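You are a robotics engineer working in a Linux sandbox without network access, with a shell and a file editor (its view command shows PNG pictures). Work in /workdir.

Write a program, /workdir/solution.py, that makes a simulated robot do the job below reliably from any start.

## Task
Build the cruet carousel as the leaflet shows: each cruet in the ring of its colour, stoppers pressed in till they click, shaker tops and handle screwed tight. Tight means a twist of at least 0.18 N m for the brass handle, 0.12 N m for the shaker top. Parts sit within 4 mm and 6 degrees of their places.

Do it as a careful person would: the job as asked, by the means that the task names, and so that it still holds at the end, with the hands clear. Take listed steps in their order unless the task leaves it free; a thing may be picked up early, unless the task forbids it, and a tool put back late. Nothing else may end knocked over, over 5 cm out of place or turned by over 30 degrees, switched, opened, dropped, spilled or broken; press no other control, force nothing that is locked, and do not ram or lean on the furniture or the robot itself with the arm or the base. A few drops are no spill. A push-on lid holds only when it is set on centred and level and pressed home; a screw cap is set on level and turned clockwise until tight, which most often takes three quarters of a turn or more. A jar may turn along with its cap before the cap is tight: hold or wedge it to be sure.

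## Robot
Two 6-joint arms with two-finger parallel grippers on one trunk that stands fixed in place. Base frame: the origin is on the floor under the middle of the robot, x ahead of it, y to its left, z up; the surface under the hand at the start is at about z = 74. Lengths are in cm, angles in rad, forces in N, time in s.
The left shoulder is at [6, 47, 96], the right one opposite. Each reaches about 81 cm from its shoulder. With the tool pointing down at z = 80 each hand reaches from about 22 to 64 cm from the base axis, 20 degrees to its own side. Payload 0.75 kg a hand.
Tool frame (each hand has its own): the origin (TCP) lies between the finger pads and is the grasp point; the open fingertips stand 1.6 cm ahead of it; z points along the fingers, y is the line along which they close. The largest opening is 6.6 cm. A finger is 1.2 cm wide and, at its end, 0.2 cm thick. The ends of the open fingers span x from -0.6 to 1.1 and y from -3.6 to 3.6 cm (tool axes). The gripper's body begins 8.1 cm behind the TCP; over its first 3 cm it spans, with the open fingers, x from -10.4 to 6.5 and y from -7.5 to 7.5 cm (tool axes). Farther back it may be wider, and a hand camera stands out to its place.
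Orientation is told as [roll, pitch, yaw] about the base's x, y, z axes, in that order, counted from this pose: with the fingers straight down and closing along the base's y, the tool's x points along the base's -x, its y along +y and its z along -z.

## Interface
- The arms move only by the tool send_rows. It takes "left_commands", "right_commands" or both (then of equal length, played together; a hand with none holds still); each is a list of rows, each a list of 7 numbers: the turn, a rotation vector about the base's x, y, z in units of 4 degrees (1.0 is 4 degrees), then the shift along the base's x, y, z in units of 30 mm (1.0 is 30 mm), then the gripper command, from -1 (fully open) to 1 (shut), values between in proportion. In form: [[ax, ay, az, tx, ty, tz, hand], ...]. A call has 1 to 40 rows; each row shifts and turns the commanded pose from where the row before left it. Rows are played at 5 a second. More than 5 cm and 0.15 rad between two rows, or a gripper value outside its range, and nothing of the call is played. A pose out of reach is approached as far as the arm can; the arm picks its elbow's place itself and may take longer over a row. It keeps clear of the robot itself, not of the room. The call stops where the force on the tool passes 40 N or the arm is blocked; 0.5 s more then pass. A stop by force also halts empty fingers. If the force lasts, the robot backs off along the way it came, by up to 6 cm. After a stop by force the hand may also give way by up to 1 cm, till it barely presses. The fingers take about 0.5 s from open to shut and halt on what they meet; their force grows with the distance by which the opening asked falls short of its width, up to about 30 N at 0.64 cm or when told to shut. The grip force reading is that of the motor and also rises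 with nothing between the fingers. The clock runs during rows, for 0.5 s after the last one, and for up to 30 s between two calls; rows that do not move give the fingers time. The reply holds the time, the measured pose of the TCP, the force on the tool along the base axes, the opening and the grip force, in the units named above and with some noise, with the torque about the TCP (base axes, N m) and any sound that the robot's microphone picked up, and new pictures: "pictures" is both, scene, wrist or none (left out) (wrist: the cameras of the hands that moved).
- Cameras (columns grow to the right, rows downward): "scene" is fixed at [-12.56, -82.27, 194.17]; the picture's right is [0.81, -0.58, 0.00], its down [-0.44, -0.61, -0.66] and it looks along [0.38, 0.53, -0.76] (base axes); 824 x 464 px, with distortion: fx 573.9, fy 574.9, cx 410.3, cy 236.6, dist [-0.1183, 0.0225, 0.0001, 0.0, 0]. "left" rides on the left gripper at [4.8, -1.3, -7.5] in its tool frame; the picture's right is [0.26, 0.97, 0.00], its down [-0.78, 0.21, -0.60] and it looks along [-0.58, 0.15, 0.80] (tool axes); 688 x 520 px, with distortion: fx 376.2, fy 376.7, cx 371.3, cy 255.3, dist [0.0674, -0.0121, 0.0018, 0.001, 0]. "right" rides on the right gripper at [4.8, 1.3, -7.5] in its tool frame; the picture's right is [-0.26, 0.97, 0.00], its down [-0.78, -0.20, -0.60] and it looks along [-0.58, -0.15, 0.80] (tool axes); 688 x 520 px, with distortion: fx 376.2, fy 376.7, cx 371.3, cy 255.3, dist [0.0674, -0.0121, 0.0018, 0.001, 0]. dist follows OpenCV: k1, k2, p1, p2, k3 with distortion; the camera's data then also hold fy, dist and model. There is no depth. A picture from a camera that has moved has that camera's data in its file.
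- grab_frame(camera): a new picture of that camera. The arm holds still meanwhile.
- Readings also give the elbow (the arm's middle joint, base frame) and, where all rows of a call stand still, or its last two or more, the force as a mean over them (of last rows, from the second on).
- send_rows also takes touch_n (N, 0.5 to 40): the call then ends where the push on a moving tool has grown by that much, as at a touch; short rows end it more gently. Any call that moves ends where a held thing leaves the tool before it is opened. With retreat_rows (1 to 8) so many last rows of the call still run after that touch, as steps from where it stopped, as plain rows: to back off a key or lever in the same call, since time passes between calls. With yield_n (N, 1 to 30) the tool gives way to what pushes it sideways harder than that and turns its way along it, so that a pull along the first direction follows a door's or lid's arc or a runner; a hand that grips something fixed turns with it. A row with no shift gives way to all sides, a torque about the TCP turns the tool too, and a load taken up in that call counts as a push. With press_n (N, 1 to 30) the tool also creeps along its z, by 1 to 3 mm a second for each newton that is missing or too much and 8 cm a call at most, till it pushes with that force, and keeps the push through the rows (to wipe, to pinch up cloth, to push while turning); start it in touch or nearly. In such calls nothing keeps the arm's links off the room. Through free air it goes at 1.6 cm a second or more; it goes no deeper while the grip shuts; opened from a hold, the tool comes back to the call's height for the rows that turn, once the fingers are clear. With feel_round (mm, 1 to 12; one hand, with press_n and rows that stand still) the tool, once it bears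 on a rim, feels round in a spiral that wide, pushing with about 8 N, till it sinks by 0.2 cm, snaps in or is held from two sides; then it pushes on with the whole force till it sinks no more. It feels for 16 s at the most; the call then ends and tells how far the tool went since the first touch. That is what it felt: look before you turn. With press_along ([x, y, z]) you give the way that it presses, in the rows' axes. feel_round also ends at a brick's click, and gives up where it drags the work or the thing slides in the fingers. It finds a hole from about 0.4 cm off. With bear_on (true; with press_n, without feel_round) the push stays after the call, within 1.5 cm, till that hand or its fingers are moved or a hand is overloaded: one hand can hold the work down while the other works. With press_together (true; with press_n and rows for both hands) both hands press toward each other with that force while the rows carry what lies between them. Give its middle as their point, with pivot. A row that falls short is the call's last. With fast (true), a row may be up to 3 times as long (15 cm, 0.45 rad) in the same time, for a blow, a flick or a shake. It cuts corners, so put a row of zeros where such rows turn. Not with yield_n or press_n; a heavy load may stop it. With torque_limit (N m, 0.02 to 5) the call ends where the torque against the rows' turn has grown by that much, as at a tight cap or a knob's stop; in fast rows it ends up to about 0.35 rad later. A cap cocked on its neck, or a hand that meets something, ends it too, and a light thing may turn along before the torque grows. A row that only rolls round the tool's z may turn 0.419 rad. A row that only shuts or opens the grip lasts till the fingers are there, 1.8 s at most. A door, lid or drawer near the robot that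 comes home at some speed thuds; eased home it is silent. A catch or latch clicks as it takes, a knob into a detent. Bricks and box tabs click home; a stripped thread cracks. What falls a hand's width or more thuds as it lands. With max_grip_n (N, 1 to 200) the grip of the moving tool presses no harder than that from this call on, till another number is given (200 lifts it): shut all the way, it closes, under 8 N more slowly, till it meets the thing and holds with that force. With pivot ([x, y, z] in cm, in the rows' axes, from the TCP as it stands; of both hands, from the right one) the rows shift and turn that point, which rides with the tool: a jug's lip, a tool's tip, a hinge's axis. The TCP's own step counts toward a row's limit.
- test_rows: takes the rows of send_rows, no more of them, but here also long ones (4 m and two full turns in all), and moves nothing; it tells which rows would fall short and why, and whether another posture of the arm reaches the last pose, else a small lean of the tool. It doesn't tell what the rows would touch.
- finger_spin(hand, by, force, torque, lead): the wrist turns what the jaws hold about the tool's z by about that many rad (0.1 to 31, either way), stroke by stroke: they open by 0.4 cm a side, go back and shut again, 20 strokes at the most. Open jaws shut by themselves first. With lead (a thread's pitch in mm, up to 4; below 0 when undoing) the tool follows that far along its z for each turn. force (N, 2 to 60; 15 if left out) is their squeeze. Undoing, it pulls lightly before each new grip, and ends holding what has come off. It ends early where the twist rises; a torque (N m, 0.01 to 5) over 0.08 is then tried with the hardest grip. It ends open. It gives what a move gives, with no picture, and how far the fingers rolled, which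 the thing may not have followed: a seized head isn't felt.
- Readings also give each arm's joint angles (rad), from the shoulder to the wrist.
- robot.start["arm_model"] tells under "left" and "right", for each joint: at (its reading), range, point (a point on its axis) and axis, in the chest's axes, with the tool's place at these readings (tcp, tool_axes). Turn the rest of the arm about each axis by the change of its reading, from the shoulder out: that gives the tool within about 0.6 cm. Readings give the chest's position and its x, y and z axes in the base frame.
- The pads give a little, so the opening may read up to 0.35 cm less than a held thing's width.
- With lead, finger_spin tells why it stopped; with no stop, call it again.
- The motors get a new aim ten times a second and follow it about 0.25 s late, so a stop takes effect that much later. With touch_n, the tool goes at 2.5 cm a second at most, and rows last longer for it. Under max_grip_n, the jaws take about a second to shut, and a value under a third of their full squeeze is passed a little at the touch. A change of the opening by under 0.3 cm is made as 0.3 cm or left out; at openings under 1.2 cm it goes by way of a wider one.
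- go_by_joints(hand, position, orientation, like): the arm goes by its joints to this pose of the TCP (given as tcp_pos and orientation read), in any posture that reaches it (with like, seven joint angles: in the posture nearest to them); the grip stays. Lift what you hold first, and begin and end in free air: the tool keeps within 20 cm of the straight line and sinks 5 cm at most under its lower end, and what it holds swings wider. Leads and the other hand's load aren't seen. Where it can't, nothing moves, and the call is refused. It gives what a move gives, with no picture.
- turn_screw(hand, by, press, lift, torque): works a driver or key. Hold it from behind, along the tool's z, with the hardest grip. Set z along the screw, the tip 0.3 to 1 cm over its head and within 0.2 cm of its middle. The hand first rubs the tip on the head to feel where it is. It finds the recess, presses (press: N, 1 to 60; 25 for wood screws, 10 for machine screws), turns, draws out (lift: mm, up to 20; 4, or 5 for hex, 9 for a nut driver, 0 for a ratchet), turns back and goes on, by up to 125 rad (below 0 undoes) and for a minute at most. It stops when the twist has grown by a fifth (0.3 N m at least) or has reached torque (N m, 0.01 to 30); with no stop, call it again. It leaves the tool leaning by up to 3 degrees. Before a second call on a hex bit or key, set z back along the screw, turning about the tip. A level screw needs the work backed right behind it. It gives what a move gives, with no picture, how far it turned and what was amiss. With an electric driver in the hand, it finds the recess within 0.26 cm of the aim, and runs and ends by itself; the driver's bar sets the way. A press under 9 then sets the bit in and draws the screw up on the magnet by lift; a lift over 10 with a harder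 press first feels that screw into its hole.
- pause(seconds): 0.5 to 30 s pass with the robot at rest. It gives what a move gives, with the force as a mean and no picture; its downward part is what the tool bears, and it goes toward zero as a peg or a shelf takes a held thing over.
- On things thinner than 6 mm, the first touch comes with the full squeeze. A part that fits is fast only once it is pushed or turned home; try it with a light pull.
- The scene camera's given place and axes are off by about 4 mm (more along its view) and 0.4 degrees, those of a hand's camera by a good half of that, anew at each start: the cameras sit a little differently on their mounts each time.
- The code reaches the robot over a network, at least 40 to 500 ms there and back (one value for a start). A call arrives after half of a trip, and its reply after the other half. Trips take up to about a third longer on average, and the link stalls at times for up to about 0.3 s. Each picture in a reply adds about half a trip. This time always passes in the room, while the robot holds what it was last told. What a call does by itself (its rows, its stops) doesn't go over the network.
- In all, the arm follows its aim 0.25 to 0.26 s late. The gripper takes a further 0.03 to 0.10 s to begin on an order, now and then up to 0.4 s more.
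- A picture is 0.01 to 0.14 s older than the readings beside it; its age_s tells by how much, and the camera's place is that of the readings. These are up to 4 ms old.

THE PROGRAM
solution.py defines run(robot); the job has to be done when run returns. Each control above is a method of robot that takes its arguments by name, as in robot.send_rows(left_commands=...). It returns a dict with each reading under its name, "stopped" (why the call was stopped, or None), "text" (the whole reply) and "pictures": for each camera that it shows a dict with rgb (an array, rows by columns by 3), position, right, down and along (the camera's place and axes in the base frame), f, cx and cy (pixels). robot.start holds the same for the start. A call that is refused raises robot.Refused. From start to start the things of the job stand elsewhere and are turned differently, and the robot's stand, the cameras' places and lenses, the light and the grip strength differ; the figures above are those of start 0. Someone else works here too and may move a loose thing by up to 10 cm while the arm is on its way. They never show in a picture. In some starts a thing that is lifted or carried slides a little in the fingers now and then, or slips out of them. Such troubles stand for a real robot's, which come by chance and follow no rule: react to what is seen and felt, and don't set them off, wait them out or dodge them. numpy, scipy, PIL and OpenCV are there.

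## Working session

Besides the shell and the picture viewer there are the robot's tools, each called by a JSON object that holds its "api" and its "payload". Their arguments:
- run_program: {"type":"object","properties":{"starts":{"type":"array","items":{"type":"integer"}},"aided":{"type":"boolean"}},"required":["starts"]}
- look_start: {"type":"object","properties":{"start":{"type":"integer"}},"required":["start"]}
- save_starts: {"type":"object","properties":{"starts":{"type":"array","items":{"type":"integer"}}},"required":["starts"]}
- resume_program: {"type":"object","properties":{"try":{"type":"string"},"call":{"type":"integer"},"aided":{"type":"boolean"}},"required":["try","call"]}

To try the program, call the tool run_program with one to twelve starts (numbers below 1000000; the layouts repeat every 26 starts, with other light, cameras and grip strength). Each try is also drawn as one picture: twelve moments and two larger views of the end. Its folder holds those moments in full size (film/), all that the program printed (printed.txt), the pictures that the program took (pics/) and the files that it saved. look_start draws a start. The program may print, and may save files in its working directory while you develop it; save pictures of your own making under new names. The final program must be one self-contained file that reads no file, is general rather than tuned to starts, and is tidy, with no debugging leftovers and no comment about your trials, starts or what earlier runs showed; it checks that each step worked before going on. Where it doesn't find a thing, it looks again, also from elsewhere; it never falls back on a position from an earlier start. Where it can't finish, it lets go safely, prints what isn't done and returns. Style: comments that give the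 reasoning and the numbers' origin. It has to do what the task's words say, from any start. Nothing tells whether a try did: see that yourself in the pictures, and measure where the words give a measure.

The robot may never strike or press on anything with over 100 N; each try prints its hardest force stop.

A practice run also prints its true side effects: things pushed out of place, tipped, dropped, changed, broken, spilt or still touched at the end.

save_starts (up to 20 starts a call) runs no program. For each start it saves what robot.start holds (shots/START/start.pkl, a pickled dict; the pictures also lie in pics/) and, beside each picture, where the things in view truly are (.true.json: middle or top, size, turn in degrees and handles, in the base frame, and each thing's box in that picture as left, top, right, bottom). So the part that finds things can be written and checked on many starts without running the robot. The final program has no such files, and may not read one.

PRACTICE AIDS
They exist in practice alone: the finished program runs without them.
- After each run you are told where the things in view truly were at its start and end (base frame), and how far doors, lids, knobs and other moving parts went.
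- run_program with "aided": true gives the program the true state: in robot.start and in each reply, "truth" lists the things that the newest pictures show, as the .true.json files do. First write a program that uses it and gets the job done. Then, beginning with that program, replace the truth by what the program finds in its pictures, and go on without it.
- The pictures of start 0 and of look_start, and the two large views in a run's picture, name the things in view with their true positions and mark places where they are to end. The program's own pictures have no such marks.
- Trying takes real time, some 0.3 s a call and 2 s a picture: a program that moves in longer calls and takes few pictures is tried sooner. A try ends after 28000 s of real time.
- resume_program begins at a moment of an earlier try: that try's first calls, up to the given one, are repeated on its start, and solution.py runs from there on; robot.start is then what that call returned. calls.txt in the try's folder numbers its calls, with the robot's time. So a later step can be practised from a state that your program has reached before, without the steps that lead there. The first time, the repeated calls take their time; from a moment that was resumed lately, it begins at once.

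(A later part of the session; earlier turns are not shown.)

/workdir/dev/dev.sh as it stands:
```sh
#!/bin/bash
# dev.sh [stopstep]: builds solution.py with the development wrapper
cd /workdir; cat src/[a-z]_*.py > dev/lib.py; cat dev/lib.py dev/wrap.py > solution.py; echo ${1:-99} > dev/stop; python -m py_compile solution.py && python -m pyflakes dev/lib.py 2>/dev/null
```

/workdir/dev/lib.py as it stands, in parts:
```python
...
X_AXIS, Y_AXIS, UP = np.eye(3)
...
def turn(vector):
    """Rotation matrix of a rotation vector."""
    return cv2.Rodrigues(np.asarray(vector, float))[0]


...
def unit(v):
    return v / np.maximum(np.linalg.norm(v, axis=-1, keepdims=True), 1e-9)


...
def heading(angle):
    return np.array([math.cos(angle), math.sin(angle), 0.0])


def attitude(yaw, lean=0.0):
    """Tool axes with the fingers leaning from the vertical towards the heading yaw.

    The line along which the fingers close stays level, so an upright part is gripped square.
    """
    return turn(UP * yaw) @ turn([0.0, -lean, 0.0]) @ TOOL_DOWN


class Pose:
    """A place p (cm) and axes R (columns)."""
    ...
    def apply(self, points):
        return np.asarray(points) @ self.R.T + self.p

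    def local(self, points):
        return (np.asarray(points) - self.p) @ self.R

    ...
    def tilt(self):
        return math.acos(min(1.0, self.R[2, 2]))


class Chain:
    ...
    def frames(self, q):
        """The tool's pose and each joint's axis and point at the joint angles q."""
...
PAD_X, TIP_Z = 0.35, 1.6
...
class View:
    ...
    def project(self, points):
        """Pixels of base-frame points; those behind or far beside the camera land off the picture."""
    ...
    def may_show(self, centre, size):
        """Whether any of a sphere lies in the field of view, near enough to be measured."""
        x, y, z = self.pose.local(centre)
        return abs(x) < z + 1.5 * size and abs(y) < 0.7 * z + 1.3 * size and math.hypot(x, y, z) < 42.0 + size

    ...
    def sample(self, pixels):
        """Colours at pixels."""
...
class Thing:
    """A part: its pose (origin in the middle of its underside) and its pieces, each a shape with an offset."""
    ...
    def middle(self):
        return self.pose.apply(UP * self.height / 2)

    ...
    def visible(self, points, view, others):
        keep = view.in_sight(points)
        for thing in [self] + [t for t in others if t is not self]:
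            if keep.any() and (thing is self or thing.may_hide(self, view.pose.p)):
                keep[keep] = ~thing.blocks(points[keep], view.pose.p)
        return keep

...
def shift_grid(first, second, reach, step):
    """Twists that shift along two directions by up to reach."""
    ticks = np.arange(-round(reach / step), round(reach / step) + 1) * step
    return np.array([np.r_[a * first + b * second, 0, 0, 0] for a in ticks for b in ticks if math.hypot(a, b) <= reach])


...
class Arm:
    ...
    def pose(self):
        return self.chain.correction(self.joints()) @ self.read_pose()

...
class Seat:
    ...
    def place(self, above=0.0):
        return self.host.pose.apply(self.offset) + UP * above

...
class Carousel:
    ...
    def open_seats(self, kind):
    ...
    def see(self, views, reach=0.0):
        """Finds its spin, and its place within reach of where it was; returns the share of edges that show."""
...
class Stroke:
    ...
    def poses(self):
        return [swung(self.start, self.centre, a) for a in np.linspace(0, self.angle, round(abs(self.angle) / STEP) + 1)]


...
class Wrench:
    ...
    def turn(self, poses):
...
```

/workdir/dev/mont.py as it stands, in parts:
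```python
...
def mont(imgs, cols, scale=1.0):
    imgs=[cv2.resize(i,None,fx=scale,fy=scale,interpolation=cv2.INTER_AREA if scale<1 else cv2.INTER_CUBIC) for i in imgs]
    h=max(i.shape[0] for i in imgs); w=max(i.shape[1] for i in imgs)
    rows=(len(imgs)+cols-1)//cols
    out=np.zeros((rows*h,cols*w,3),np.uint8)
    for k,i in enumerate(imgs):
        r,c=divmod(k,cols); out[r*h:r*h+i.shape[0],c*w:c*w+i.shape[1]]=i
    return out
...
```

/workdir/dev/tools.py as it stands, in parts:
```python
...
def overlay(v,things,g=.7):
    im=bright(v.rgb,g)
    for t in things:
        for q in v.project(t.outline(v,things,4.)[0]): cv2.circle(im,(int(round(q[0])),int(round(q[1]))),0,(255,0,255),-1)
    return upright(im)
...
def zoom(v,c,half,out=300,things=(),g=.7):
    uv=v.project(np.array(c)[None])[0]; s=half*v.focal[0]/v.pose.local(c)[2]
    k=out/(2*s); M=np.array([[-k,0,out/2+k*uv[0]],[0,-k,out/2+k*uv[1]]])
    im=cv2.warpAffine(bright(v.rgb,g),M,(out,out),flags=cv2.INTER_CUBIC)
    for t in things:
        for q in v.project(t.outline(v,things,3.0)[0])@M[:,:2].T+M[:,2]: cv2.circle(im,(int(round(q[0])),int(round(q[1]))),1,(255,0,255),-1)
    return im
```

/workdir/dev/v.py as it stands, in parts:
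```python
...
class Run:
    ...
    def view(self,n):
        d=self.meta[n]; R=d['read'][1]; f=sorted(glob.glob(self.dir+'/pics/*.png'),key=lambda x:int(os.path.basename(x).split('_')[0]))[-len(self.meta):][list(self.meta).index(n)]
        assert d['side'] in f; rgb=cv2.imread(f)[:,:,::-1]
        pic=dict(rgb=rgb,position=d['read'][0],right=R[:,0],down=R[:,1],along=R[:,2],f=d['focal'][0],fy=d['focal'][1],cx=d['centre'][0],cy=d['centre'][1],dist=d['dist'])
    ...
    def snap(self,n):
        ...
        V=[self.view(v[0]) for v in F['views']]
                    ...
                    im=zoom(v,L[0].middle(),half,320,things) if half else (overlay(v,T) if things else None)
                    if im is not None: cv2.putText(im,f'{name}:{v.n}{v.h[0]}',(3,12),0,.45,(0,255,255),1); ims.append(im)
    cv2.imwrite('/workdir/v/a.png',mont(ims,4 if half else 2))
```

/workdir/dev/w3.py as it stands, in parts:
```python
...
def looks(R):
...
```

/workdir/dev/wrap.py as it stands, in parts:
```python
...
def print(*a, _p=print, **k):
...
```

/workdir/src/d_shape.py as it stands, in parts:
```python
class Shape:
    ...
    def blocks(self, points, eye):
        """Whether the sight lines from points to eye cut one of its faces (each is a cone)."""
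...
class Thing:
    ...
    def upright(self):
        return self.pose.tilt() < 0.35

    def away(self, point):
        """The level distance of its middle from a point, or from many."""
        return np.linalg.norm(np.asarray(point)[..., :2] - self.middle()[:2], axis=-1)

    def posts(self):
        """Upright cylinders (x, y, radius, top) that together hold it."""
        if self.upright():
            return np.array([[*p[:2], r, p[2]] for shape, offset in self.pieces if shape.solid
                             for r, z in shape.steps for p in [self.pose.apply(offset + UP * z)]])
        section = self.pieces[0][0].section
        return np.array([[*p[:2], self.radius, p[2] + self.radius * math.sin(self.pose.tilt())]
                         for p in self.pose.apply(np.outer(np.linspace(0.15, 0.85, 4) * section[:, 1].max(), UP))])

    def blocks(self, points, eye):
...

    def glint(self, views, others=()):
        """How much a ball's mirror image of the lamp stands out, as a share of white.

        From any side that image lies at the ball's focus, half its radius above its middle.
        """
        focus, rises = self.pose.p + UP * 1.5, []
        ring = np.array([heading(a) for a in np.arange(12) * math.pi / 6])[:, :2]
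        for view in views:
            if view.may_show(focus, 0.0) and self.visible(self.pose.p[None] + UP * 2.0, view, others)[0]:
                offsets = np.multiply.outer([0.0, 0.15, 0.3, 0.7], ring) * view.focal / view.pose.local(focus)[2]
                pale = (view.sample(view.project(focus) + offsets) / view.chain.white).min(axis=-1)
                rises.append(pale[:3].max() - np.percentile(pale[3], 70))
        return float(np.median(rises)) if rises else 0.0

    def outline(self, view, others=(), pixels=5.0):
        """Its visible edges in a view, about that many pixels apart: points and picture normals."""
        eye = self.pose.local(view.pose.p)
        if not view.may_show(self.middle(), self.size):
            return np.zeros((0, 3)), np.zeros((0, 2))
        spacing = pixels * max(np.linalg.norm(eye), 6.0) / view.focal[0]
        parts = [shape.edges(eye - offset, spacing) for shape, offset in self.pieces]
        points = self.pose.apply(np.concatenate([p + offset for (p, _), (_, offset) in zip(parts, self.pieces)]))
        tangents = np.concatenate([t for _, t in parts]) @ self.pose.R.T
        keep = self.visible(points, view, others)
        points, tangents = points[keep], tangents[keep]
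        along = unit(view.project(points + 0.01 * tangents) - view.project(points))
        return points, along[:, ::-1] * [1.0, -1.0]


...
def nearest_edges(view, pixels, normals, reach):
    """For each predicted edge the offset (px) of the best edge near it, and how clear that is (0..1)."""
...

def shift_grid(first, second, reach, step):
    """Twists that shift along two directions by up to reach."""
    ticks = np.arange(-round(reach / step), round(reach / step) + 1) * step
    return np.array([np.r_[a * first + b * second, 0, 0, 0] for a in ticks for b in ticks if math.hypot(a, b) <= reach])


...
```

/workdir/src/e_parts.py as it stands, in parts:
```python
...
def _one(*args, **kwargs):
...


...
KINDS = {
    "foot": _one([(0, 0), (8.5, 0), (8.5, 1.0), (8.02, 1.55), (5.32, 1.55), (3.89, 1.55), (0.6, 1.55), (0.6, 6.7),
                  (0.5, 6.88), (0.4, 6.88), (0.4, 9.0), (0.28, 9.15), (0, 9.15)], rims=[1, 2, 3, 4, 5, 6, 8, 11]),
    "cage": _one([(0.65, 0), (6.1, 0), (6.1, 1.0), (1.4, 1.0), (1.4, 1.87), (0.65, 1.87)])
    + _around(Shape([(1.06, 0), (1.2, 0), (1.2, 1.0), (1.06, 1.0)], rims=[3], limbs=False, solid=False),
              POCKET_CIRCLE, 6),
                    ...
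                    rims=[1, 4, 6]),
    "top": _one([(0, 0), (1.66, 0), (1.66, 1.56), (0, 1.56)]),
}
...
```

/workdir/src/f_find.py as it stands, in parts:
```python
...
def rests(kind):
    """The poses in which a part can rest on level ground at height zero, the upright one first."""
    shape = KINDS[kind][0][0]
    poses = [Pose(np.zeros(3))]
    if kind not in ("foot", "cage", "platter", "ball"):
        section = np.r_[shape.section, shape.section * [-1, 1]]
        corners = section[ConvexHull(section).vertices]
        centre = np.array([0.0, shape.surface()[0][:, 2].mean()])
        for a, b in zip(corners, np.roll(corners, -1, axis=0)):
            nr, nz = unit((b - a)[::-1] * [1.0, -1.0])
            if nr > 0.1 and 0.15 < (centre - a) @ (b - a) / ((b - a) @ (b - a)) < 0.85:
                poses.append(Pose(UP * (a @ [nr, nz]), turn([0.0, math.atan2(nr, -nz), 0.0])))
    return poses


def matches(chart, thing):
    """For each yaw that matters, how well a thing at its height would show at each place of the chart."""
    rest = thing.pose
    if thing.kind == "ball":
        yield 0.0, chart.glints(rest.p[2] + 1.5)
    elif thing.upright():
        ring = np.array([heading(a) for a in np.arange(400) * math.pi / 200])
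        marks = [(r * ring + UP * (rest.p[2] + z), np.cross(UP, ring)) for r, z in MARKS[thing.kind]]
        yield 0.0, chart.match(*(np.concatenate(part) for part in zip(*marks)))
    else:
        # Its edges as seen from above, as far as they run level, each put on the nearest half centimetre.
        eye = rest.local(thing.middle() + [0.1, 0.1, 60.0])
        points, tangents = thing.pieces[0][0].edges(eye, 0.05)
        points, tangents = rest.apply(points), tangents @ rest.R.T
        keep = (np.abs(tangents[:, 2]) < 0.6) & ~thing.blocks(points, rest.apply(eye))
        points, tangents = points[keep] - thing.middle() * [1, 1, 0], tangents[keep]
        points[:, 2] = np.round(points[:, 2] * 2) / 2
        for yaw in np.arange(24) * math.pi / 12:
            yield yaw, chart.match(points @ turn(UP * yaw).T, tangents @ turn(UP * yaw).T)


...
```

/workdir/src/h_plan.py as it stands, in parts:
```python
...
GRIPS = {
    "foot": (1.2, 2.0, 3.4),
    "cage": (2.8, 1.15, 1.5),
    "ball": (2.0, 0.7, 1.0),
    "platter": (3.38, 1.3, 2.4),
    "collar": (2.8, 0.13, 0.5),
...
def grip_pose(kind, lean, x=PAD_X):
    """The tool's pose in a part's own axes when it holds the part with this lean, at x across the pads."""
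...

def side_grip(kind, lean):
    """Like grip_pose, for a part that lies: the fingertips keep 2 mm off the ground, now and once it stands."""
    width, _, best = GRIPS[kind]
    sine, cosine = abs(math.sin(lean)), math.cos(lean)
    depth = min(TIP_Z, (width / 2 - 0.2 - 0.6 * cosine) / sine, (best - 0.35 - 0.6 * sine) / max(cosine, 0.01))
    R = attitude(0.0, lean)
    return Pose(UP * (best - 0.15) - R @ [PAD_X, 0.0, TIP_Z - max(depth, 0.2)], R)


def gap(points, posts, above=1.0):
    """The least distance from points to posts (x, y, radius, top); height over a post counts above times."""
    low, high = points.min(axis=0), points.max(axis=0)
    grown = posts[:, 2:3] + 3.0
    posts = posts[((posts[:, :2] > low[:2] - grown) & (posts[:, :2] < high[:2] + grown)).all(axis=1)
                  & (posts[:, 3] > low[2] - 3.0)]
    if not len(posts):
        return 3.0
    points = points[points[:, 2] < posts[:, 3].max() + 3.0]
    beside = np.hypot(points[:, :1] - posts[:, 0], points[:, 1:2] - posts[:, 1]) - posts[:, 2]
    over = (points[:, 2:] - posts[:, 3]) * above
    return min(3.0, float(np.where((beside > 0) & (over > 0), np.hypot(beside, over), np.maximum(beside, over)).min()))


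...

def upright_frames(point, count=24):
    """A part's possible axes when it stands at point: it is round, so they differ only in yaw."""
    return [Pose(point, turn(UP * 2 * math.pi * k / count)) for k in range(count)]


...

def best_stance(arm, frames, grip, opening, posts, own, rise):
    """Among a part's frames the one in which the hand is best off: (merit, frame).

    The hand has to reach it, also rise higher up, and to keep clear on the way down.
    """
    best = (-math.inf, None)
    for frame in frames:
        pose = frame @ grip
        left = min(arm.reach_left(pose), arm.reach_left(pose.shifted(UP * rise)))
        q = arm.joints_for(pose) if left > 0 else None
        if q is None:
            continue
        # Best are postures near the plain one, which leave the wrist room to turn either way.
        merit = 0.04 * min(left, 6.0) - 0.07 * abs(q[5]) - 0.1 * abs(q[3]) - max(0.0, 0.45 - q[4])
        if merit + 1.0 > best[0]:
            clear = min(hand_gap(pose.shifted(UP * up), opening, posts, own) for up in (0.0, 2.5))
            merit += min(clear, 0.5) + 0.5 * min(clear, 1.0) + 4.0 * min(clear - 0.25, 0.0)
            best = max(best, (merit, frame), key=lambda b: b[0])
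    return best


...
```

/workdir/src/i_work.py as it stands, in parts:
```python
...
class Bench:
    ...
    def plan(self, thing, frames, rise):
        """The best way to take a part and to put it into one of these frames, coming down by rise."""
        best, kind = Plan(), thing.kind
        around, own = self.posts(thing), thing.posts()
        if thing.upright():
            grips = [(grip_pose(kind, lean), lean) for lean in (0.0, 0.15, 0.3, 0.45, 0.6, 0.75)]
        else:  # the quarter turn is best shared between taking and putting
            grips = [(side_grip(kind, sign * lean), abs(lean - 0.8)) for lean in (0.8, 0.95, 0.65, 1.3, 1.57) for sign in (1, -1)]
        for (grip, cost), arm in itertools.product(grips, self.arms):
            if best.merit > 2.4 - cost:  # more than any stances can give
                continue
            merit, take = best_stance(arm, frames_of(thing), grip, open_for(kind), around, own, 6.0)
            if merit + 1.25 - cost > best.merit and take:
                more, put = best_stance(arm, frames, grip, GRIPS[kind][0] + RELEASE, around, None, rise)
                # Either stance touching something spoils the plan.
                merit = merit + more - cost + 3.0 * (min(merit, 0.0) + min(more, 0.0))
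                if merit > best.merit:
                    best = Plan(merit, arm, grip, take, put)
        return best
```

```bash
cd /workdir/dev; python - <<'EOF'
from v import *
ims=[]
for name,ns in (('025_start0',(149,183)),('025_start1',(170,)),('025_start19',(128,195)),('025_start24',(161,))):
    R=Run(name)
    for n in ns:
        V,T,L=R.snap(n); cage=[t for t in T if t.kind=='cage'][0]
        for v in V: 
            im=zoom(v,cage.middle(),7.5,340,(),1.0); cv2.putText(im,f'{name}:{v.n}{v.h[0]}',(3,12),0,.45,(0,255,255),1); ims.append(im)
cv2.imwrite('/workdir/v/a.png',mont(ims,4))
EOF
```

```text
(no output)
```

View /workdir/v/a.png

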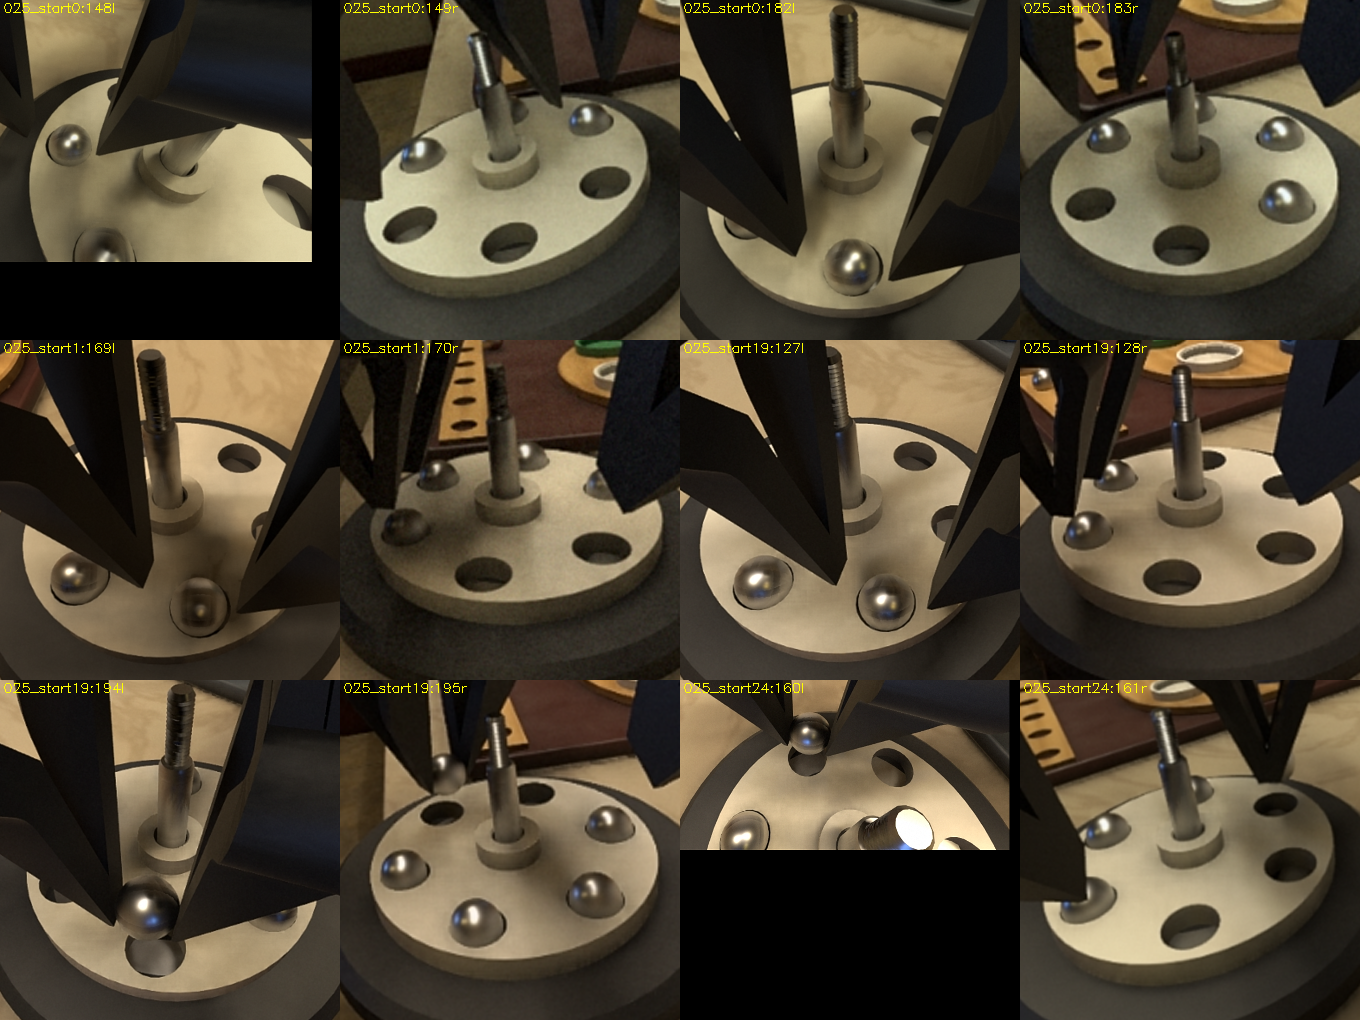

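```bash
cd /workdir/dev; cat > w5.py <<'EOF'
from w3 import *
def gl(t,view,others,rad,pc):
    focus=t.pose.p+UP*1.5
    ring=np.array([heading(a) for a in np.arange(12)*math.pi/6])[:,:2]
    if not(view.may_show(focus,0.0) and t.visible(t.pose.p[None]+UP*2.0,view,others)[0]): return None
    sc=view.focal/view.pose.local(focus)[2]
    spots=view.project(focus)+shift_grid(X_AXIS,Y_AXIS,0.33,0.08)[:,:2]*sc
    pale=lambda p:(view.sample(p)/view.chain.white).min(axis=-1)
    return float((pale(spots)-np.percentile(pale(spots[:,None]+ring*rad*sc),pc,axis=1)).max())
D=collections.defaultdict(list)
for name in sys.argv[1:]:
    R=Run(name.replace('.','_start'))
    for n,k,J,C,V,held in looks(R):
        if k>8: break
        if C.see(V)<.25: continue
        cases=[(t,1) for t in C.seats if t.kind=='ball']
        for seat in C.open_seats('ball'):
            if any(np.linalg.norm((h.pose.p-seat.place())[:2])<2 for h in held): continue
            cases.append((Thing('ball',Pose(seat.place())),0))
        for t,here in cases:
            for v in V:
                for rad,pc in((.4,100),(.5,100),(.5,85),(.6,85)):
                    g=gl(t,v,J.bench.things,rad,pc)
                    if g is not None: D[rad,pc,here].append((g,name,v.n))
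for key in sorted(D):
    a=sorted(D[key]); print(key,len(a),np.percentile([x[0] for x in a],[0,2,5,10,25,50,75,90,95,98,100]),' '.join('%s:%d'%x[1:3] for x in (a[:4] if key[2] else a[-4:])))
EOF
time python w5.py 025.0 025.1 025.3 025.24 025.19
```

```text
(0.4, 100, 0) 216 [-0.18 -0.1  -0.08 -0.07 -0.05 -0.04 -0.01  0.02  0.05  0.1   0.62] 025.0:236 025.0:237 025.24:224 025.24:223
(0.4, 100, 1) 210 [0.   0.05 0.12 0.31 0.39 0.49 0.56 0.63 0.67 0.7  0.72] 025.3:159 025.24:140 025.24:148 025.19:159
(0.5, 85, 0) 216 [-0.22 -0.15 -0.12 -0.09 -0.06 -0.03  0.02  0.15  0.26  0.52  0.76] 025.24:223 025.0:237 025.0:236 025.24:224
(0.5, 85, 1) 210 [-0.    0.46  0.53  0.57  0.63  0.72  0.78  0.82  0.83  0.85  0.9 ] 025.3:199 025.3:159 025.24:140 025.3:180
(0.5, 100, 0) 216 [-0.43 -0.24 -0.16 -0.14 -0.09 -0.06 -0.01  0.02  0.05  0.11  0.73] 025.0:236 025.24:224 025.24:223 025.0:237
(0.5, 100, 1) 210 [-0.05  0.27  0.37  0.47  0.57  0.66  0.72  0.76  0.79  0.8   0.84] 025.3:199 025.3:159 025.19:159 025.0:148
(0.6, 85, 0) 216 [-0.62 -0.25 -0.17 -0.13 -0.08 -0.04  0.02  0.2   0.28  0.4   0.79] 025.24:223 025.24:224 025.0:237 025.0:236
(0.6, 85, 1) 210 [-0.03  0.41  0.48  0.55  0.63  0.72  0.78  0.8   0.83  0.86  0.9 ] 025.3:199 025.3:180 025.3:188 025.3:180
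real	0m24.824s
user	0m24.272s
sys	0m0.458s
```

```bash
cd /workdir/runs; for s in 0 1 3 9 19 24; do grep -E "drag|take_hold|\.bear" 025_start$s/log.txt | head -4 | cut -c1-150; grep -E ">mount cage|screw_stroke stroke" 025_start$s/log.txt | head -2| cut -c1-150; done; awk '$1>=284 && $1<=384' 025_start19/log.txt | cut -c1-150 | grep -vE "push" | head -60
```

```text
  52   92.4  >drag [32.76 -9.   74.  ]
  52   92.4   >take_hold R foot[ 45.57 -11.48  74.  ] [[ 45.82 -11.24  77.6 ]/0.00 [32.93 -8.7  77.6 ]/0.00] 2.80
  59  123.7   <take_hold [-0.   -0.03  0.  ] 
  60  129.3   .bear R miss [-29.8  13.   -1.3] F [12.3  3.1 -7.6] n 20 f 10 w 1.26 tw 0.014
  66  135.8  >mount cage[ 53.77 -48.71  74.5 ] seat[29.69 -7.55 75.62] plan(2.47 r 0.00)
 299  536.7  <screw_stroke stroke(3.21 r handle -5.60 [29.7  -7.53 88.22]/0.00) 
  52   99.8  >drag [32.  -0.5 74. ]
  52   99.8   >take_hold R foot[37.21 -3.1  74.  ] [[37.39 -2.8  77.6 ]/0.00 [32.17 -0.2  77.6 ]/0.00] 2.80
  59  138.6   <take_hold [-0.07 -0.05  0.  ] 
  60  142.2   .bear R miss [-26.1  16.8   4.2] F [17.8  2.2 -1.2] n 10 f 10 w 1.29 tw 0.208
  66  149.2  >mount cage[ 49.52 -39.04  74.5 ] seat[29.22  1.05 75.65] plan(2.39 r 0.00)
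 296  563.1  <screw_stroke stroke(3.21 l handle -5.60 [29.25  1.23 88.22]/0.00) 
  52   88.2  >drag [42.76  4.5  74.  ]
  52   88.2   >take_hold L foot[51.    6.64 74.  ] [[51.22  6.43 77.72]/0.15 [42.97  4.28 77.72]/0.15] 2.80
  59  131.0   <take_hold [-0.03 -0.01  0.  ] 
  60  135.3   .bear L miss [-27.2 -18.7   1.9] F [19.2 -5.5 -3.6] n 14 f 10 w 1.25 tw -0.148
  66  141.3  >mount cage[ 63.27 -28.95  74.5 ] seat[39.96  2.55 75.57] plan(2.02 r 0.30)
 267  447.7  <screw_stroke stroke(3.16 l handle -5.60 [39.94  2.69 88.22]/0.00) 
  52  100.4  >drag [47.76 -4.5  74.  ]
  52  100.4   >take_hold R foot[57.22 -5.23 74.  ] [[57.34 -5.11 77.85]/0.45 [47.88 -4.38 77.85]/0.45] 2.80
  59  133.8   <take_hold [-0.07 -0.04  0.  ] 
  60  138.4   .bear R miss [-21.4  14.    2.3] F [17.3  7.  -4.6] n 15 f 10 w 1.18 tw 0.221
  66  145.5  >mount cage[ 68.19 -44.14  74.5 ] seat[45.8  -3.04 75.69] plan(1.96 r 0.30)
  78  167.6  >mount cage[ 68.23 -44.13  74.5 ] seat[45.8  -3.04 75.69] plan(1.96 r 0.30)
  52   99.0  >drag [41.92 -0.5  74.  ]
  52   99.0   >take_hold R foot[58.66 -4.7  74.  ] [[58.74 -4.62 77.86]/0.60 [41.95 -0.39 77.86]/0.60] 2.80
  59  123.0   <take_hold [-0.07  0.    0.  ] 
  60  129.8   .bear R miss [-24.9  11.9   3.4] F [17.5  5.  -5.7] n 26 f 10 w 1.16 tw 0.250
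  66  136.5  >mount cage[ 58.67 -39.53  74.5 ] seat[39.3   0.59 75.56] plan(2.17 r 0.15)
 285  523.0  <screw_stroke stroke(2.78 l handle -3.00 [39.4   0.68 88.28]/0.10) 
  52   83.7  >drag [33.6 -0.5 74. ]
  52   83.7   >take_hold L foot[38.76  1.77 74.  ] [[38.91  1.51 77.72]/0.15 [33.75 -0.76 77.72]/0.15] 2.80
  59  113.5   <take_hold [-0.01  0.04  0.  ] 
  60  115.1   .bear L miss [21.5  4.4  2. ] F [-7.1 -1.6 -1.5] n 10 f 10 w 1.25 tw 0.053
  66  121.0  >mount cage[ 53.56 -34.5   74.5 ] seat[35.7   0.12 75.56] plan(2.29 r 0.00)
 285  460.0  <screw_stroke stroke(3.16 l handle -5.60 [35.64  0.22 88.22]/0.00) 
 285  523.0     fit foot 0.22 plat 0.42 coll 0.36 [0.2 0.2 0.3]
 285  523.0     fit hand 0.50 [ 0.5  0.3 -0. ]
 285  523.0   .measure handle True off [0.5 0.3 7.8] tilt 0.1
 285  523.0 == STEP 12 screw the handle tight cpu 38 MB 280
 285  523.0 >screw handle[39.41  0.69 82.42]
 285  523.0  >screw_stroke handle[39.41  0.69 82.42]
 285  523.0  <screw_stroke stroke(2.78 l handle -3.00 [39.4   0.68 88.28]/0.10) 
 285  523.0  >park L
 287  532.6  .watch R[ 26.1  -13.69 100.  ]/0.54
 290  538.0    fit foot 0.34 plat 0.45 coll 0.38 hand 0.48 [ 0.1 -0.7  0.4]
 290  538.0    fit hand 0.52 [ 0.2 -0.  -0.2]
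 290  538.0  .measure handle True off [ 0.2 -0.   7.6] tilt 0.1
 293  542.4  .shut w 2.48 grip 33.2
 294  553.4  .bear L miss [-1.5 -1.2  0.2] F [-8.   7.8  0.4] n 31 f 2 w 2.48 tw 0.014
 298  556.3    fit foot 0.38 plat 0.34 coll 0.26 hand 0.23 [ 0.1 -0.4 -0.2]
 298  556.3    fit hand 0.25 [ 0.   0.1 -0.2]
 298  556.3  .measure handle False off [0.  0.1 7.2] tilt 0.1
 298  556.3 PRINT Trying again, since the handle has come off its thread.
 298  556.3 >free_hands
 298  556.3  >let_go L
 301  562.1  >let_go R
 304  565.6 >screw handle[39.43  0.6  82.38]
 304  565.6  >screw_stroke handle[39.43  0.6  82.38]
 304  565.6  <screw_stroke stroke(2.78 l handle -3.00 [39.42  0.59 88.24]/0.10) 
 304  565.6  .watch R[ 26.07 -13.85  99.99]/0.55
 307  572.8    fit foot 0.43 plat 0.47 coll 0.40 hand 0.49 [ 0.4 -0.2  0.4]
 307  572.8    fit hand 0.59 [ 0.2  0.2 -0.4]
 307  572.8  .measure handle True off [0.2 0.2 7. ] tilt 0.2
 310  578.8  .shut w 2.48 grip 33.1
 311  587.4  .bear L miss [0.6 0.9 0.4] F [-9.8 11.2 -1.2] n 31 f 2 w 2.55 tw -0.076
 315  589.8    fit foot 0.13 plat 0.28 coll 0.20 hand 0.24 [ 0.4 -0.3  0.2]
 315  589.8    fit hand 0.25 [ 0.1 -0.3  0. ]
 315  589.8  .measure handle True off [ 0.1 -0.3  6.6] tilt 0.1
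 319  603.2  .shut w 2.48 grip 32.7
 320  611.9  .bear L miss [-0.9  1.2 -1.9] F [-13.1  16.3   2.8] n 31 f 2 w 2.41 tw 0.054
 324  614.5    fit foot 0.16 plat 0.25 coll 0.24 hand 0.17 [ 0.3 -0.3 -0.3]
 324  614.5    fit hand 0.18 [ 0.4 -0.1  0.5]
 324  614.5  .measure handle False off [ 0.4 -0.1  6.3] tilt 0.3
 324  614.5 PRINT Trying again, since the handle has come off its thread.
 324  614.5 >free_hands
 324  614.5  >let_go L
 327  620.1  >let_go R
 330  623.5 >screw handle[39.56  0.5  82.28]
 330  623.5  >screw_stroke handle[39.56  0.5  82.28]
 330  623.5  <screw_stroke stroke(2.68 l handle -2.80 [39.55  0.5  88.14]/0.10) 
 330  623.5  .watch R[ 26.08 -13.83  99.82]/0.54
 333  630.5    fit foot 0.26 plat 0.31 coll 0.25 hand 0.27 [-0.1  0.9 -0.6]
 333  630.5    fit hand 0.49 [-0.2  0.6  0.2]
 333  630.5  .measure handle True off [-0.2  0.6  6.4] tilt 0.4
 337  637.8  .shut w 2.48 grip 33.1
 338  646.8  .bear L miss [-1.6  0.6 -0.4] F [-9.5 10.6  0. ] n 29 f 2 w 2.48 tw -0.017
 342  649.3    fit foot 0.29 plat 0.40 coll 0.28 hand 0.41 [-0.1 -0.3  0.2]
 342  649.3    fit hand 0.50 [-0.1 -0.2 -0.5]
 342  649.3  .measure handle True off [-0.1 -0.2  5.3] tilt 0.3
 345  660.2  .shut w 2.48 grip 33.1
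 346  668.1  .bear L miss [-1.9 -0.7 -0.7] F [-10.7  12.5   1.2] n 29 f 2 w 2.48 tw 0.056
 350  670.9    fit foot 0.29 plat 0.25 coll 0.22 hand 0.18 [ 0.1 -0.2 -0.3]
 350  670.9    fit foot 0.15 plat 0.32 coll 0.24 hand 0.33 [0.1 0.4 0.8]
 350  670.9    fit hand 0.39 [ 0.1 -0.1 -0.3]
 350  670.9  .measure handle True off [ 0.1 -0.1  5.1] tilt 0.4
```

```bash
cd /workdir/runs; cat 025_start*/log.txt | grep -A1 ">pick" | grep "fit" | awk '{print $4,$5}' | sort | awk '{a[$1]=a[$1]" "$2} END{for(k in a) print k,a[k]}'; echo held; cat 025_start*/log.txt | grep -B1 "\.look hold" | grep fit | awk '{print $4,$5}' | sort | awk '{a[$1]=a[$1]" "substr($2,3)} END{for(k in a) print k,a[k]}'; for s in 0 1 3 9 19 24; do grep -E "approach|>insert" 025_start$s/log.txt | awk '/insert/{printf " |"; next}{printf "."}'; echo; done
```

```text
soy  0.43 0.47 0.63
coll  0.64 0.65 0.65 0.66 0.66
chil  0.28 0.38 0.52 0.53
vine  0.07 0.38 0.45 0.52 0.56
ball  0.66 0.66 0.68 0.69 0.69 0.69 0.70 0.70 0.71 0.72 0.72 0.72 0.73 0.79 0.79 0.80 0.80 0.81 0.81 0.82 0.84 0.84 0.85 0.85 0.85 0.85 0.85 0.86 0.87 0.87 0.92 0.93 0.95
plat  0.32 0.49 0.50 0.52 0.55 0.57
lid  0.58 0.64
hand  0.56 0.60 0.62 0.63 0.64
pepp  0.51 0.55
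salt  0.59 0.62 0.62 0.66
top  0.58
cage  0.04 0.53 0.62 0.64 0.77 0.81 0.82 0.86
stop  0.55 0.64 0.68
held
soy  25 35 38 48
coll  51 53 57 58 59
chil  37 38 40
vine  27 33 41 45
ball  29 36 46 55 58 58 58 60 63 65 65 66 66 67 67 67 68 68 68 68 69 69 69 70 70 70 70 71 71 72 72 73 73 73 74 75 75 76 77 77 77 79 79 80 80 82 82 85 85 85 86 90
plat  34 38 40 40 46 48
lid  41 55 56
hand  41 43 49 52 60
pepp  27 33 36 36
salt  33 35 38 38 38 52
top  53
cage  29 33 35 43 44 50
stop  51 58 62
 |... |.. |.. |.. |.. |.. |.. |.... |.. |.. | |.. |.. |... |... |... |..
 |.... |.. |.. |.. |.. |.. |... |.. |... |........ |.. |.. |.... |.. |.. |... |....... |... |.....
 |.. |.. |.. |.. |.. |.. |.. |.. |.. |.. |.. |.. |.. |... |.. |.. |....
 |... |.. |.. |.. |.. |.. |................ |.. |.... |............. |..
 |.. |.. |.. |.. |.. |.. |.. |... |... |..
 |... |.. |.. |.. |.. |.. |.. |.. |.. |... |.. |.. |.. | |.. |.
```

```bash
cd /workdir; cp -r src dev/src_old2; python - <<'EOF'
import re
def sub(f,a,b,cnt=1):
    s=open(f).read(); assert s.count(a)>=1,(f,a); assert cnt!=1 or s.count(a)==1,(f,a,s.count(a)); open(f,'w').write(s.replace(a,b))
f='src/d_shape.py'
s=open(f).read()
a=s.index('    def glint(self'); b=s.index('    def outline(self')
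s=s[:a]+'''    def glint(self, views, others=()):
        """How much a ball's mirror image of the lamp stands out from all round it, as a share of white.

        From any side that image lies at the ball's focus, half its radius above its middle.
        """
        focus, rises = self.pose.p + UP * 1.5, []
        ring = np.array([0.5 * heading(a)[:2] for a in np.arange(12) * math.pi / 6])
        offsets = shift_grid(X_AXIS, Y_AXIS, 0.33, 0.08)[:, None, :2] + np.r_[np.zeros((1, 2)), ring]
        for view in views:
            if view.may_show(focus, 0.0) and self.visible(self.pose.p[None] + UP * 2.0, view, others)[0]:
                pixels = view.project(focus) + offsets * view.focal / view.pose.local(focus)[2]
                pale = (view.sample(pixels) / view.chain.white).min(axis=-1)
                rises.append((pale[:, 0] - pale[:, 1:].max(axis=1)).max())
        # In some views a hand shades the lamp.
        return float(np.percentile(rises, 70)) if rises else 0.0

'''+s[b:]
open(f,'w').write(s)
sub(f,'''        return self.pose.tilt() < 0.35

''','''        return self.pose.tilt() < 0.35

    def inverted(self):
        return self.pose.tilt() > math.pi - 0.35

''')
sub(f,'''        section = self.pieces[0][0].section
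        return np.array([[*p[:2], self.radius, p[2] + self.radius * math.sin(self.pose.tilt())]
                         for p in self.pose.apply(np.outer(np.linspace(0.15, 0.85, 4) * section[:, 1].max(), UP))])
''','''        tilt = self.pose.tilt()
        over = self.radius * math.sin(tilt) + 0.15 * self.height * abs(math.cos(tilt))
        return np.array([[*p[:2], self.radius, p[2] + over]
                         for p in self.pose.apply(np.outer(np.linspace(0.15, 0.85, 4) * self.height, UP))])
''')
sub(f,'''def shift_grid(''','''def showing_through(thing, host, views, others):
    """The share that shows of those of the host's edges which the thing would hide if it were there."""
    good, count = 0.0, 5.0
    for view in views:
        points, normals = host.outline(view, [other for other in others if other is not thing], 3.0)
        behind = thing.blocks(points, view.pose.p)
        if behind.sum() > 3:
            offset, clear = nearest_edges(view, view.project(points[behind]), normals[behind], 2)
            good, count = good + (clear / (1 + offset ** 2) ** 2).sum(), count + behind.sum()
    return good / count


def shift_grid(''')
f='src/f_find.py'
sub(f,'''                poses.append(Pose(UP * (a @ [nr, nz]), turn([0.0, math.atan2(nr, -nz), 0.0])))
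''','''                poses.append(Pose(UP * (a @ [nr, nz]), turn([0.0, math.atan2(nr, -nz), 0.0])))
        if kind not in ("collar", "lid"):  # the collar is the same either way up; the lid can't stand on its knob
            poses.append(Pose(UP * shape.height, turn([0.0, math.pi, 0.0])))
''')
sub(f,'''        for yaw in np.arange(24) * math.pi / 12:
            yield''','''        for yaw in np.arange(1 if thing.inverted() else 24) * math.pi / 12:
            yield''')
f='src/e_parts.py'
sub(f,'''"top": _one([(0, 0), (1.66, 0), (1.66, 1.56), (0, 1.56)]),''','''"top": _one([(1.43, 0), (1.66, 0), (1.66, 1.56), (0, 1.56), (0, 1.38), (1.43, 1.38)]),''')
EOF
dev/dev.sh; cd dev; python - <<'EOF'
from tools import *
for k in KINDS: print(k,[(round(math.degrees(r.tilt())),round(r.p[2],2)) for r in rests(k)])
EOF
for s in "0 1 3 4 9" "10 18 19 20 24"; do python u1.py $s & done; wait
```

```text
foot [(0, np.float64(0.0))]
cage [(0, np.float64(0.0))]
ball [(0, np.float64(0.0))]
platter [(0, np.float64(0.0))]
collar [(0, np.float64(0.0)), (90, np.float64(1.4))]
handle [(0, np.float64(0.0)), (90, np.float64(1.26)), (180, np.float64(6.33))]
pepper [(0, np.float64(0.0)), (90, np.float64(2.0)), (180, np.float64(6.0))]
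salt [(0, np.float64(0.0)), (90, np.float64(2.0)), (180, np.float64(6.0))]
chilli [(0, np.float64(0.0)), (90, np.float64(2.0)), (180, np.float64(4.8))]
vinegar [(0, np.float64(0.0)), (90, np.float64(2.0)), (180, np.float64(7.62))]
soy [(0, np.float64(0.0)), (90, np.float64(2.0)), (180, np.float64(7.62))]
lid [(0, np.float64(0.0)), (129, np.float64(2.17))]
stopper [(0, np.float64(0.0)), (58, np.float64(0.45)), (90, np.float64(1.1)), (128, np.float64(2.23)), (180, np.float64(2.58))]
top [(0, np.float64(0.0)), (90, np.float64(1.66)), (180, np.float64(1.56))]
0 29s 21 582 foo 63/0 cag 65/0 pla 58/0 chi 60/22 sal 63/16 pep 49/11 soy 49/5 vin 56/35 han 56/17 lid 62/8 top 62/6 top 64/4 col 59/7 sto 63/4 sto 62/8 bal 63/13 bal 64/9 bal 60/11 bal 60/10 bal 51/13 bal 59/10
10 43s 20 559 foo 60/0 cag 58/0 pla 62/0 chi 54/14 sal 61/14 pep 50/6 vin 53/36 han 63/9 lid 55/10 top 58/9 top 61/5 col 66/29 sto 56/4 sto(L) 45/10 bal 52/10 bal 50/6 bal 49/9 bal 43/13 bal 42/12 bal 41/5
1 26s 20 589 foo 65/0 cag 68/0 pla 59/0 chi 62/29 sal 56/11 pep 49/7 soy 48/12 vin 57/24 han 62/15 lid 56/6 top 64/8 top 47/10 col 68/6 sto 67/5 sto 60/3 bal 52/12 bal 47/15 bal 50/9 bal 52/8 bal 48/12
18 47s 21 568 foo 62/0 cag 67/0 pla 62/0 chi 58/24 sal 63/15 pep 45/6 soy 48/6 vin 54/29 han 63/22 lid 53/6 top 63/4 top 60/9 col 64/13 sto 52/3 sto(L) 41/5 bal 78/8 bal 81/12 bal 75/7 bal 73/6 bal 75/10 bal 72/3
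19 14s 21 589 foo 60/0 cag 71/0 pla 64/0 chi 63/19 sal 68/14 pep 51/10 soy 52/9 vin 57/20 han 57/18 lid 59/4 top 69/5 top 59/11 col 67/12 sto 72/5 sto 66/2 bal 69/6 bal 66/8 bal 65/8 bal 62/11 bal 61/9 bal 60/4
3 50s 20 590 foo 57/0 cag 58/0 pla 62/0 chi 48/12 sal 59/13 pep 47/7 vin 51/40 han 62/9 lid 54/8 top 58/6 top 55/12 col 63/12 sto 55/6 sto(L) 46/6 bal 67/8 bal 64/8 bal 62/8 bal 62/6 bal 60/17 bal 59/12
4 22s 21 588 foo 58/0 cag 58/0 pla 57/0 chi 56/14 sal 55/6 pep 48/7 soy 53/9 vin 54/20 han 59/22 lid 56/5 top 66/6 top 52/16 col 57/32 sto 67/4 sto 61/3 bal 72/10 bal 71/5 bal 69/6 bal 71/13 bal 67/13 bal 65/13
9 21s 21 584 foo 57/0 cag 64/0 pla 54/0 chi 57/19 sal 55/13 pep 55/6 soy 51/10 vin 58/40 han 55/16 lid 49/6 top 59/6 top 59/11 col 56/20 sto 67/7 sto 65/5 bal 44/8 bal 42/9 bal 44/11 bal 43/8 bal 43/9 bal 44/8
20 53s 21 573 foo 57/0 cag 56/0 pla 60/0 chi 61/19 sal 54/9 pep 49/16 soy 47/10 vin 50/17 han 62/23 lid 58/6 top 62/10 top 65/11 col 64/23 sto 57/5 sto(L) 43/10 bal 82/9 bal 78/8 bal 76/8 bal 76/12 bal 72/16 bal 65/14
24 21s 21 597 foo 65/0 cag 64/0 pla 55/0 chi 58/23 sal 61/14 pep 51/6 soy 49/7 vin 56/24 han 59/17 lid 53/8 top 63/8 top 62/40 col 61/12 sto 55/10 sto 46/2 bal 56/5 bal 54/8 bal 51/18 bal 50/10 bal 47/8 bal 46/17
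```

```bash
cd /workdir; cat > dev/ed.py <<'EOF'
def sub(f,a,b,cnt=1):
    f='/workdir/src/'+f if '/' not in f else f
    s=open(f).read(); assert s.count(a)>=1,(f,a); assert cnt!=1 or s.count(a)==1,(f,a,s.count(a)); open(f,'w').write(s.replace(a,b))
def cut(f,a,b,new):
    f='/workdir/src/'+f if '/' not in f else f
    s=open(f).read(); assert s.count(a)==1,(f,a,s.count(a)); i=s.index(a); j=s.index(b,i) if b else len(s); open(f,'w').write(s[:i]+new+s[j:])
EOF
cd dev; python - <<'EOF'
from ed import *
sub('d_shape.py','''stands out from all round it, as a share of white.

        From any side that image lies at the ball's focus, half its radius above its middle.
''','''stands out from all round it (up to about 1).

        From any side that image lies at the ball's focus, half its radius above its middle. A sharp
        one stands out by three quarters of white.
''')
sub('d_shape.py','return float(np.percentile(rises, 70)) if rises else 0.0','return float(np.percentile(rises, 70)) / 0.75 if rises else 0.0')
sub('f_find.py','''            if nr > 0.1 and 0.15 < (centre - a) @ (b - a) / ((b - a) @ (b - a)) < 0.85:
''','''            length = np.linalg.norm(b - a)
            if nr > 0.1 and length > 1.0 and 0.15 < (centre - a) @ (b - a) / length ** 2 < 0.85:
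''')
cut('h_plan.py','def side_grip(','def gap(','''def side_grip(kind, lean):
    """Like grip_pose, for turning a part over: the fingertips keep 2 mm off the ground, whether it lies or stands."""
    width, _, best = GRIPS[kind]
    sine, cosine = abs(math.sin(lean)), math.cos(lean)
    height = best - 0.15
    below = height if cosine > 0 else KINDS[kind][0][0].height - height
    depth = min(TIP_Z, (width / 2 - 0.2 - 0.6 * abs(cosine)) / sine, (below - 0.2 - 0.6 * sine) / max(abs(cosine), 0.01))
    R = attitude(0.0, lean)
    return Pose(UP * height - R @ [PAD_X, 0.0, TIP_Z - max(depth, 0.2)], R)


''')
cut('h_plan.py','def upright_frames(','def best_stance(','''def frames_at(point, axis=UP):
    """The axes that a part at point, along axis, can be given for gripping it, as it is round.

    For one that stands they differ in yaw. Round one that lies the fingers have to close level,
    which leaves two.
    """
    if abs(axis[2]) > 0.94:
        axis, ys = UP * np.sign(axis[2]), [heading(math.pi / 2 + k * math.pi / 12) for k in range(24)]
    else:
        ys = [sign * unit(np.cross(UP, axis)) for sign in (1.0, -1.0)]
    return [Pose(point, np.c_[np.cross(y, axis), y, axis]) for y in ys]


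def frames_of(thing):
    return frames_at(thing.pose.p, thing.pose.R[:, 2])


''')
sub('i_work.py','''        if thing.upright():
            grips = [(grip_pose(kind, lean), lean) for lean in (0.0, 0.15, 0.3, 0.45, 0.6, 0.75)]
        else:  # the quarter turn is best shared between taking and putting
            grips = [(side_grip(kind, sign * lean), abs(lean - 0.8)) for lean in (0.8, 0.95, 0.65, 1.3, 1.57) for sign in (1, -1)]
''','''        if thing.upright() and frames[0].tilt() < 0.1:
            grips = [(grip_pose(kind, lean), lean) for lean in (0.0, 0.15, 0.3, 0.45, 0.6, 0.75)]
        else:  # a turn is best shared evenly between taking and putting
            even = (thing.pose.tilt() + frames[0].tilt()) / 2
            grips = [(side_grip(kind, sign * (even + more)), abs(more))
                     for more in (0.0, 0.12, -0.12, 0.3, -0.3, 0.5, -0.5) for sign in (1, -1)]
''')
EOF
sed -i 's/upright_frames(/frames_at(/g' ../src/*.py; grep -n "lying_frames" ../src/*.py
```

```text
../src/l_hands.py:198:            plan = self.bench.plan(thing, [f for axis in axes for f in lying_frames(spots[0] + rest.p, axis)], 3.0)
```

```bash
cd /workdir/dev; python - <<'EOF'
from v import *
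ims=[]
for name,n in (('025_start0',403),('025_start3',399)):
    R=Run(name); V,T,L=R.snap(n)
    print([v.n for v in V])
    for v in V: ims.append(overlay(v,T))
cv2.imwrite('/workdir/v/a.png',mont(ims,2))
EOF
grep -n "read_rings" /workdir/runs/025_start3/log.txt
```

```text
[401, 403]
[394]
367: 391  768.1 .read_rings ['soy', 'vinegar', 'chilli', 'salt', 'pepper']
```

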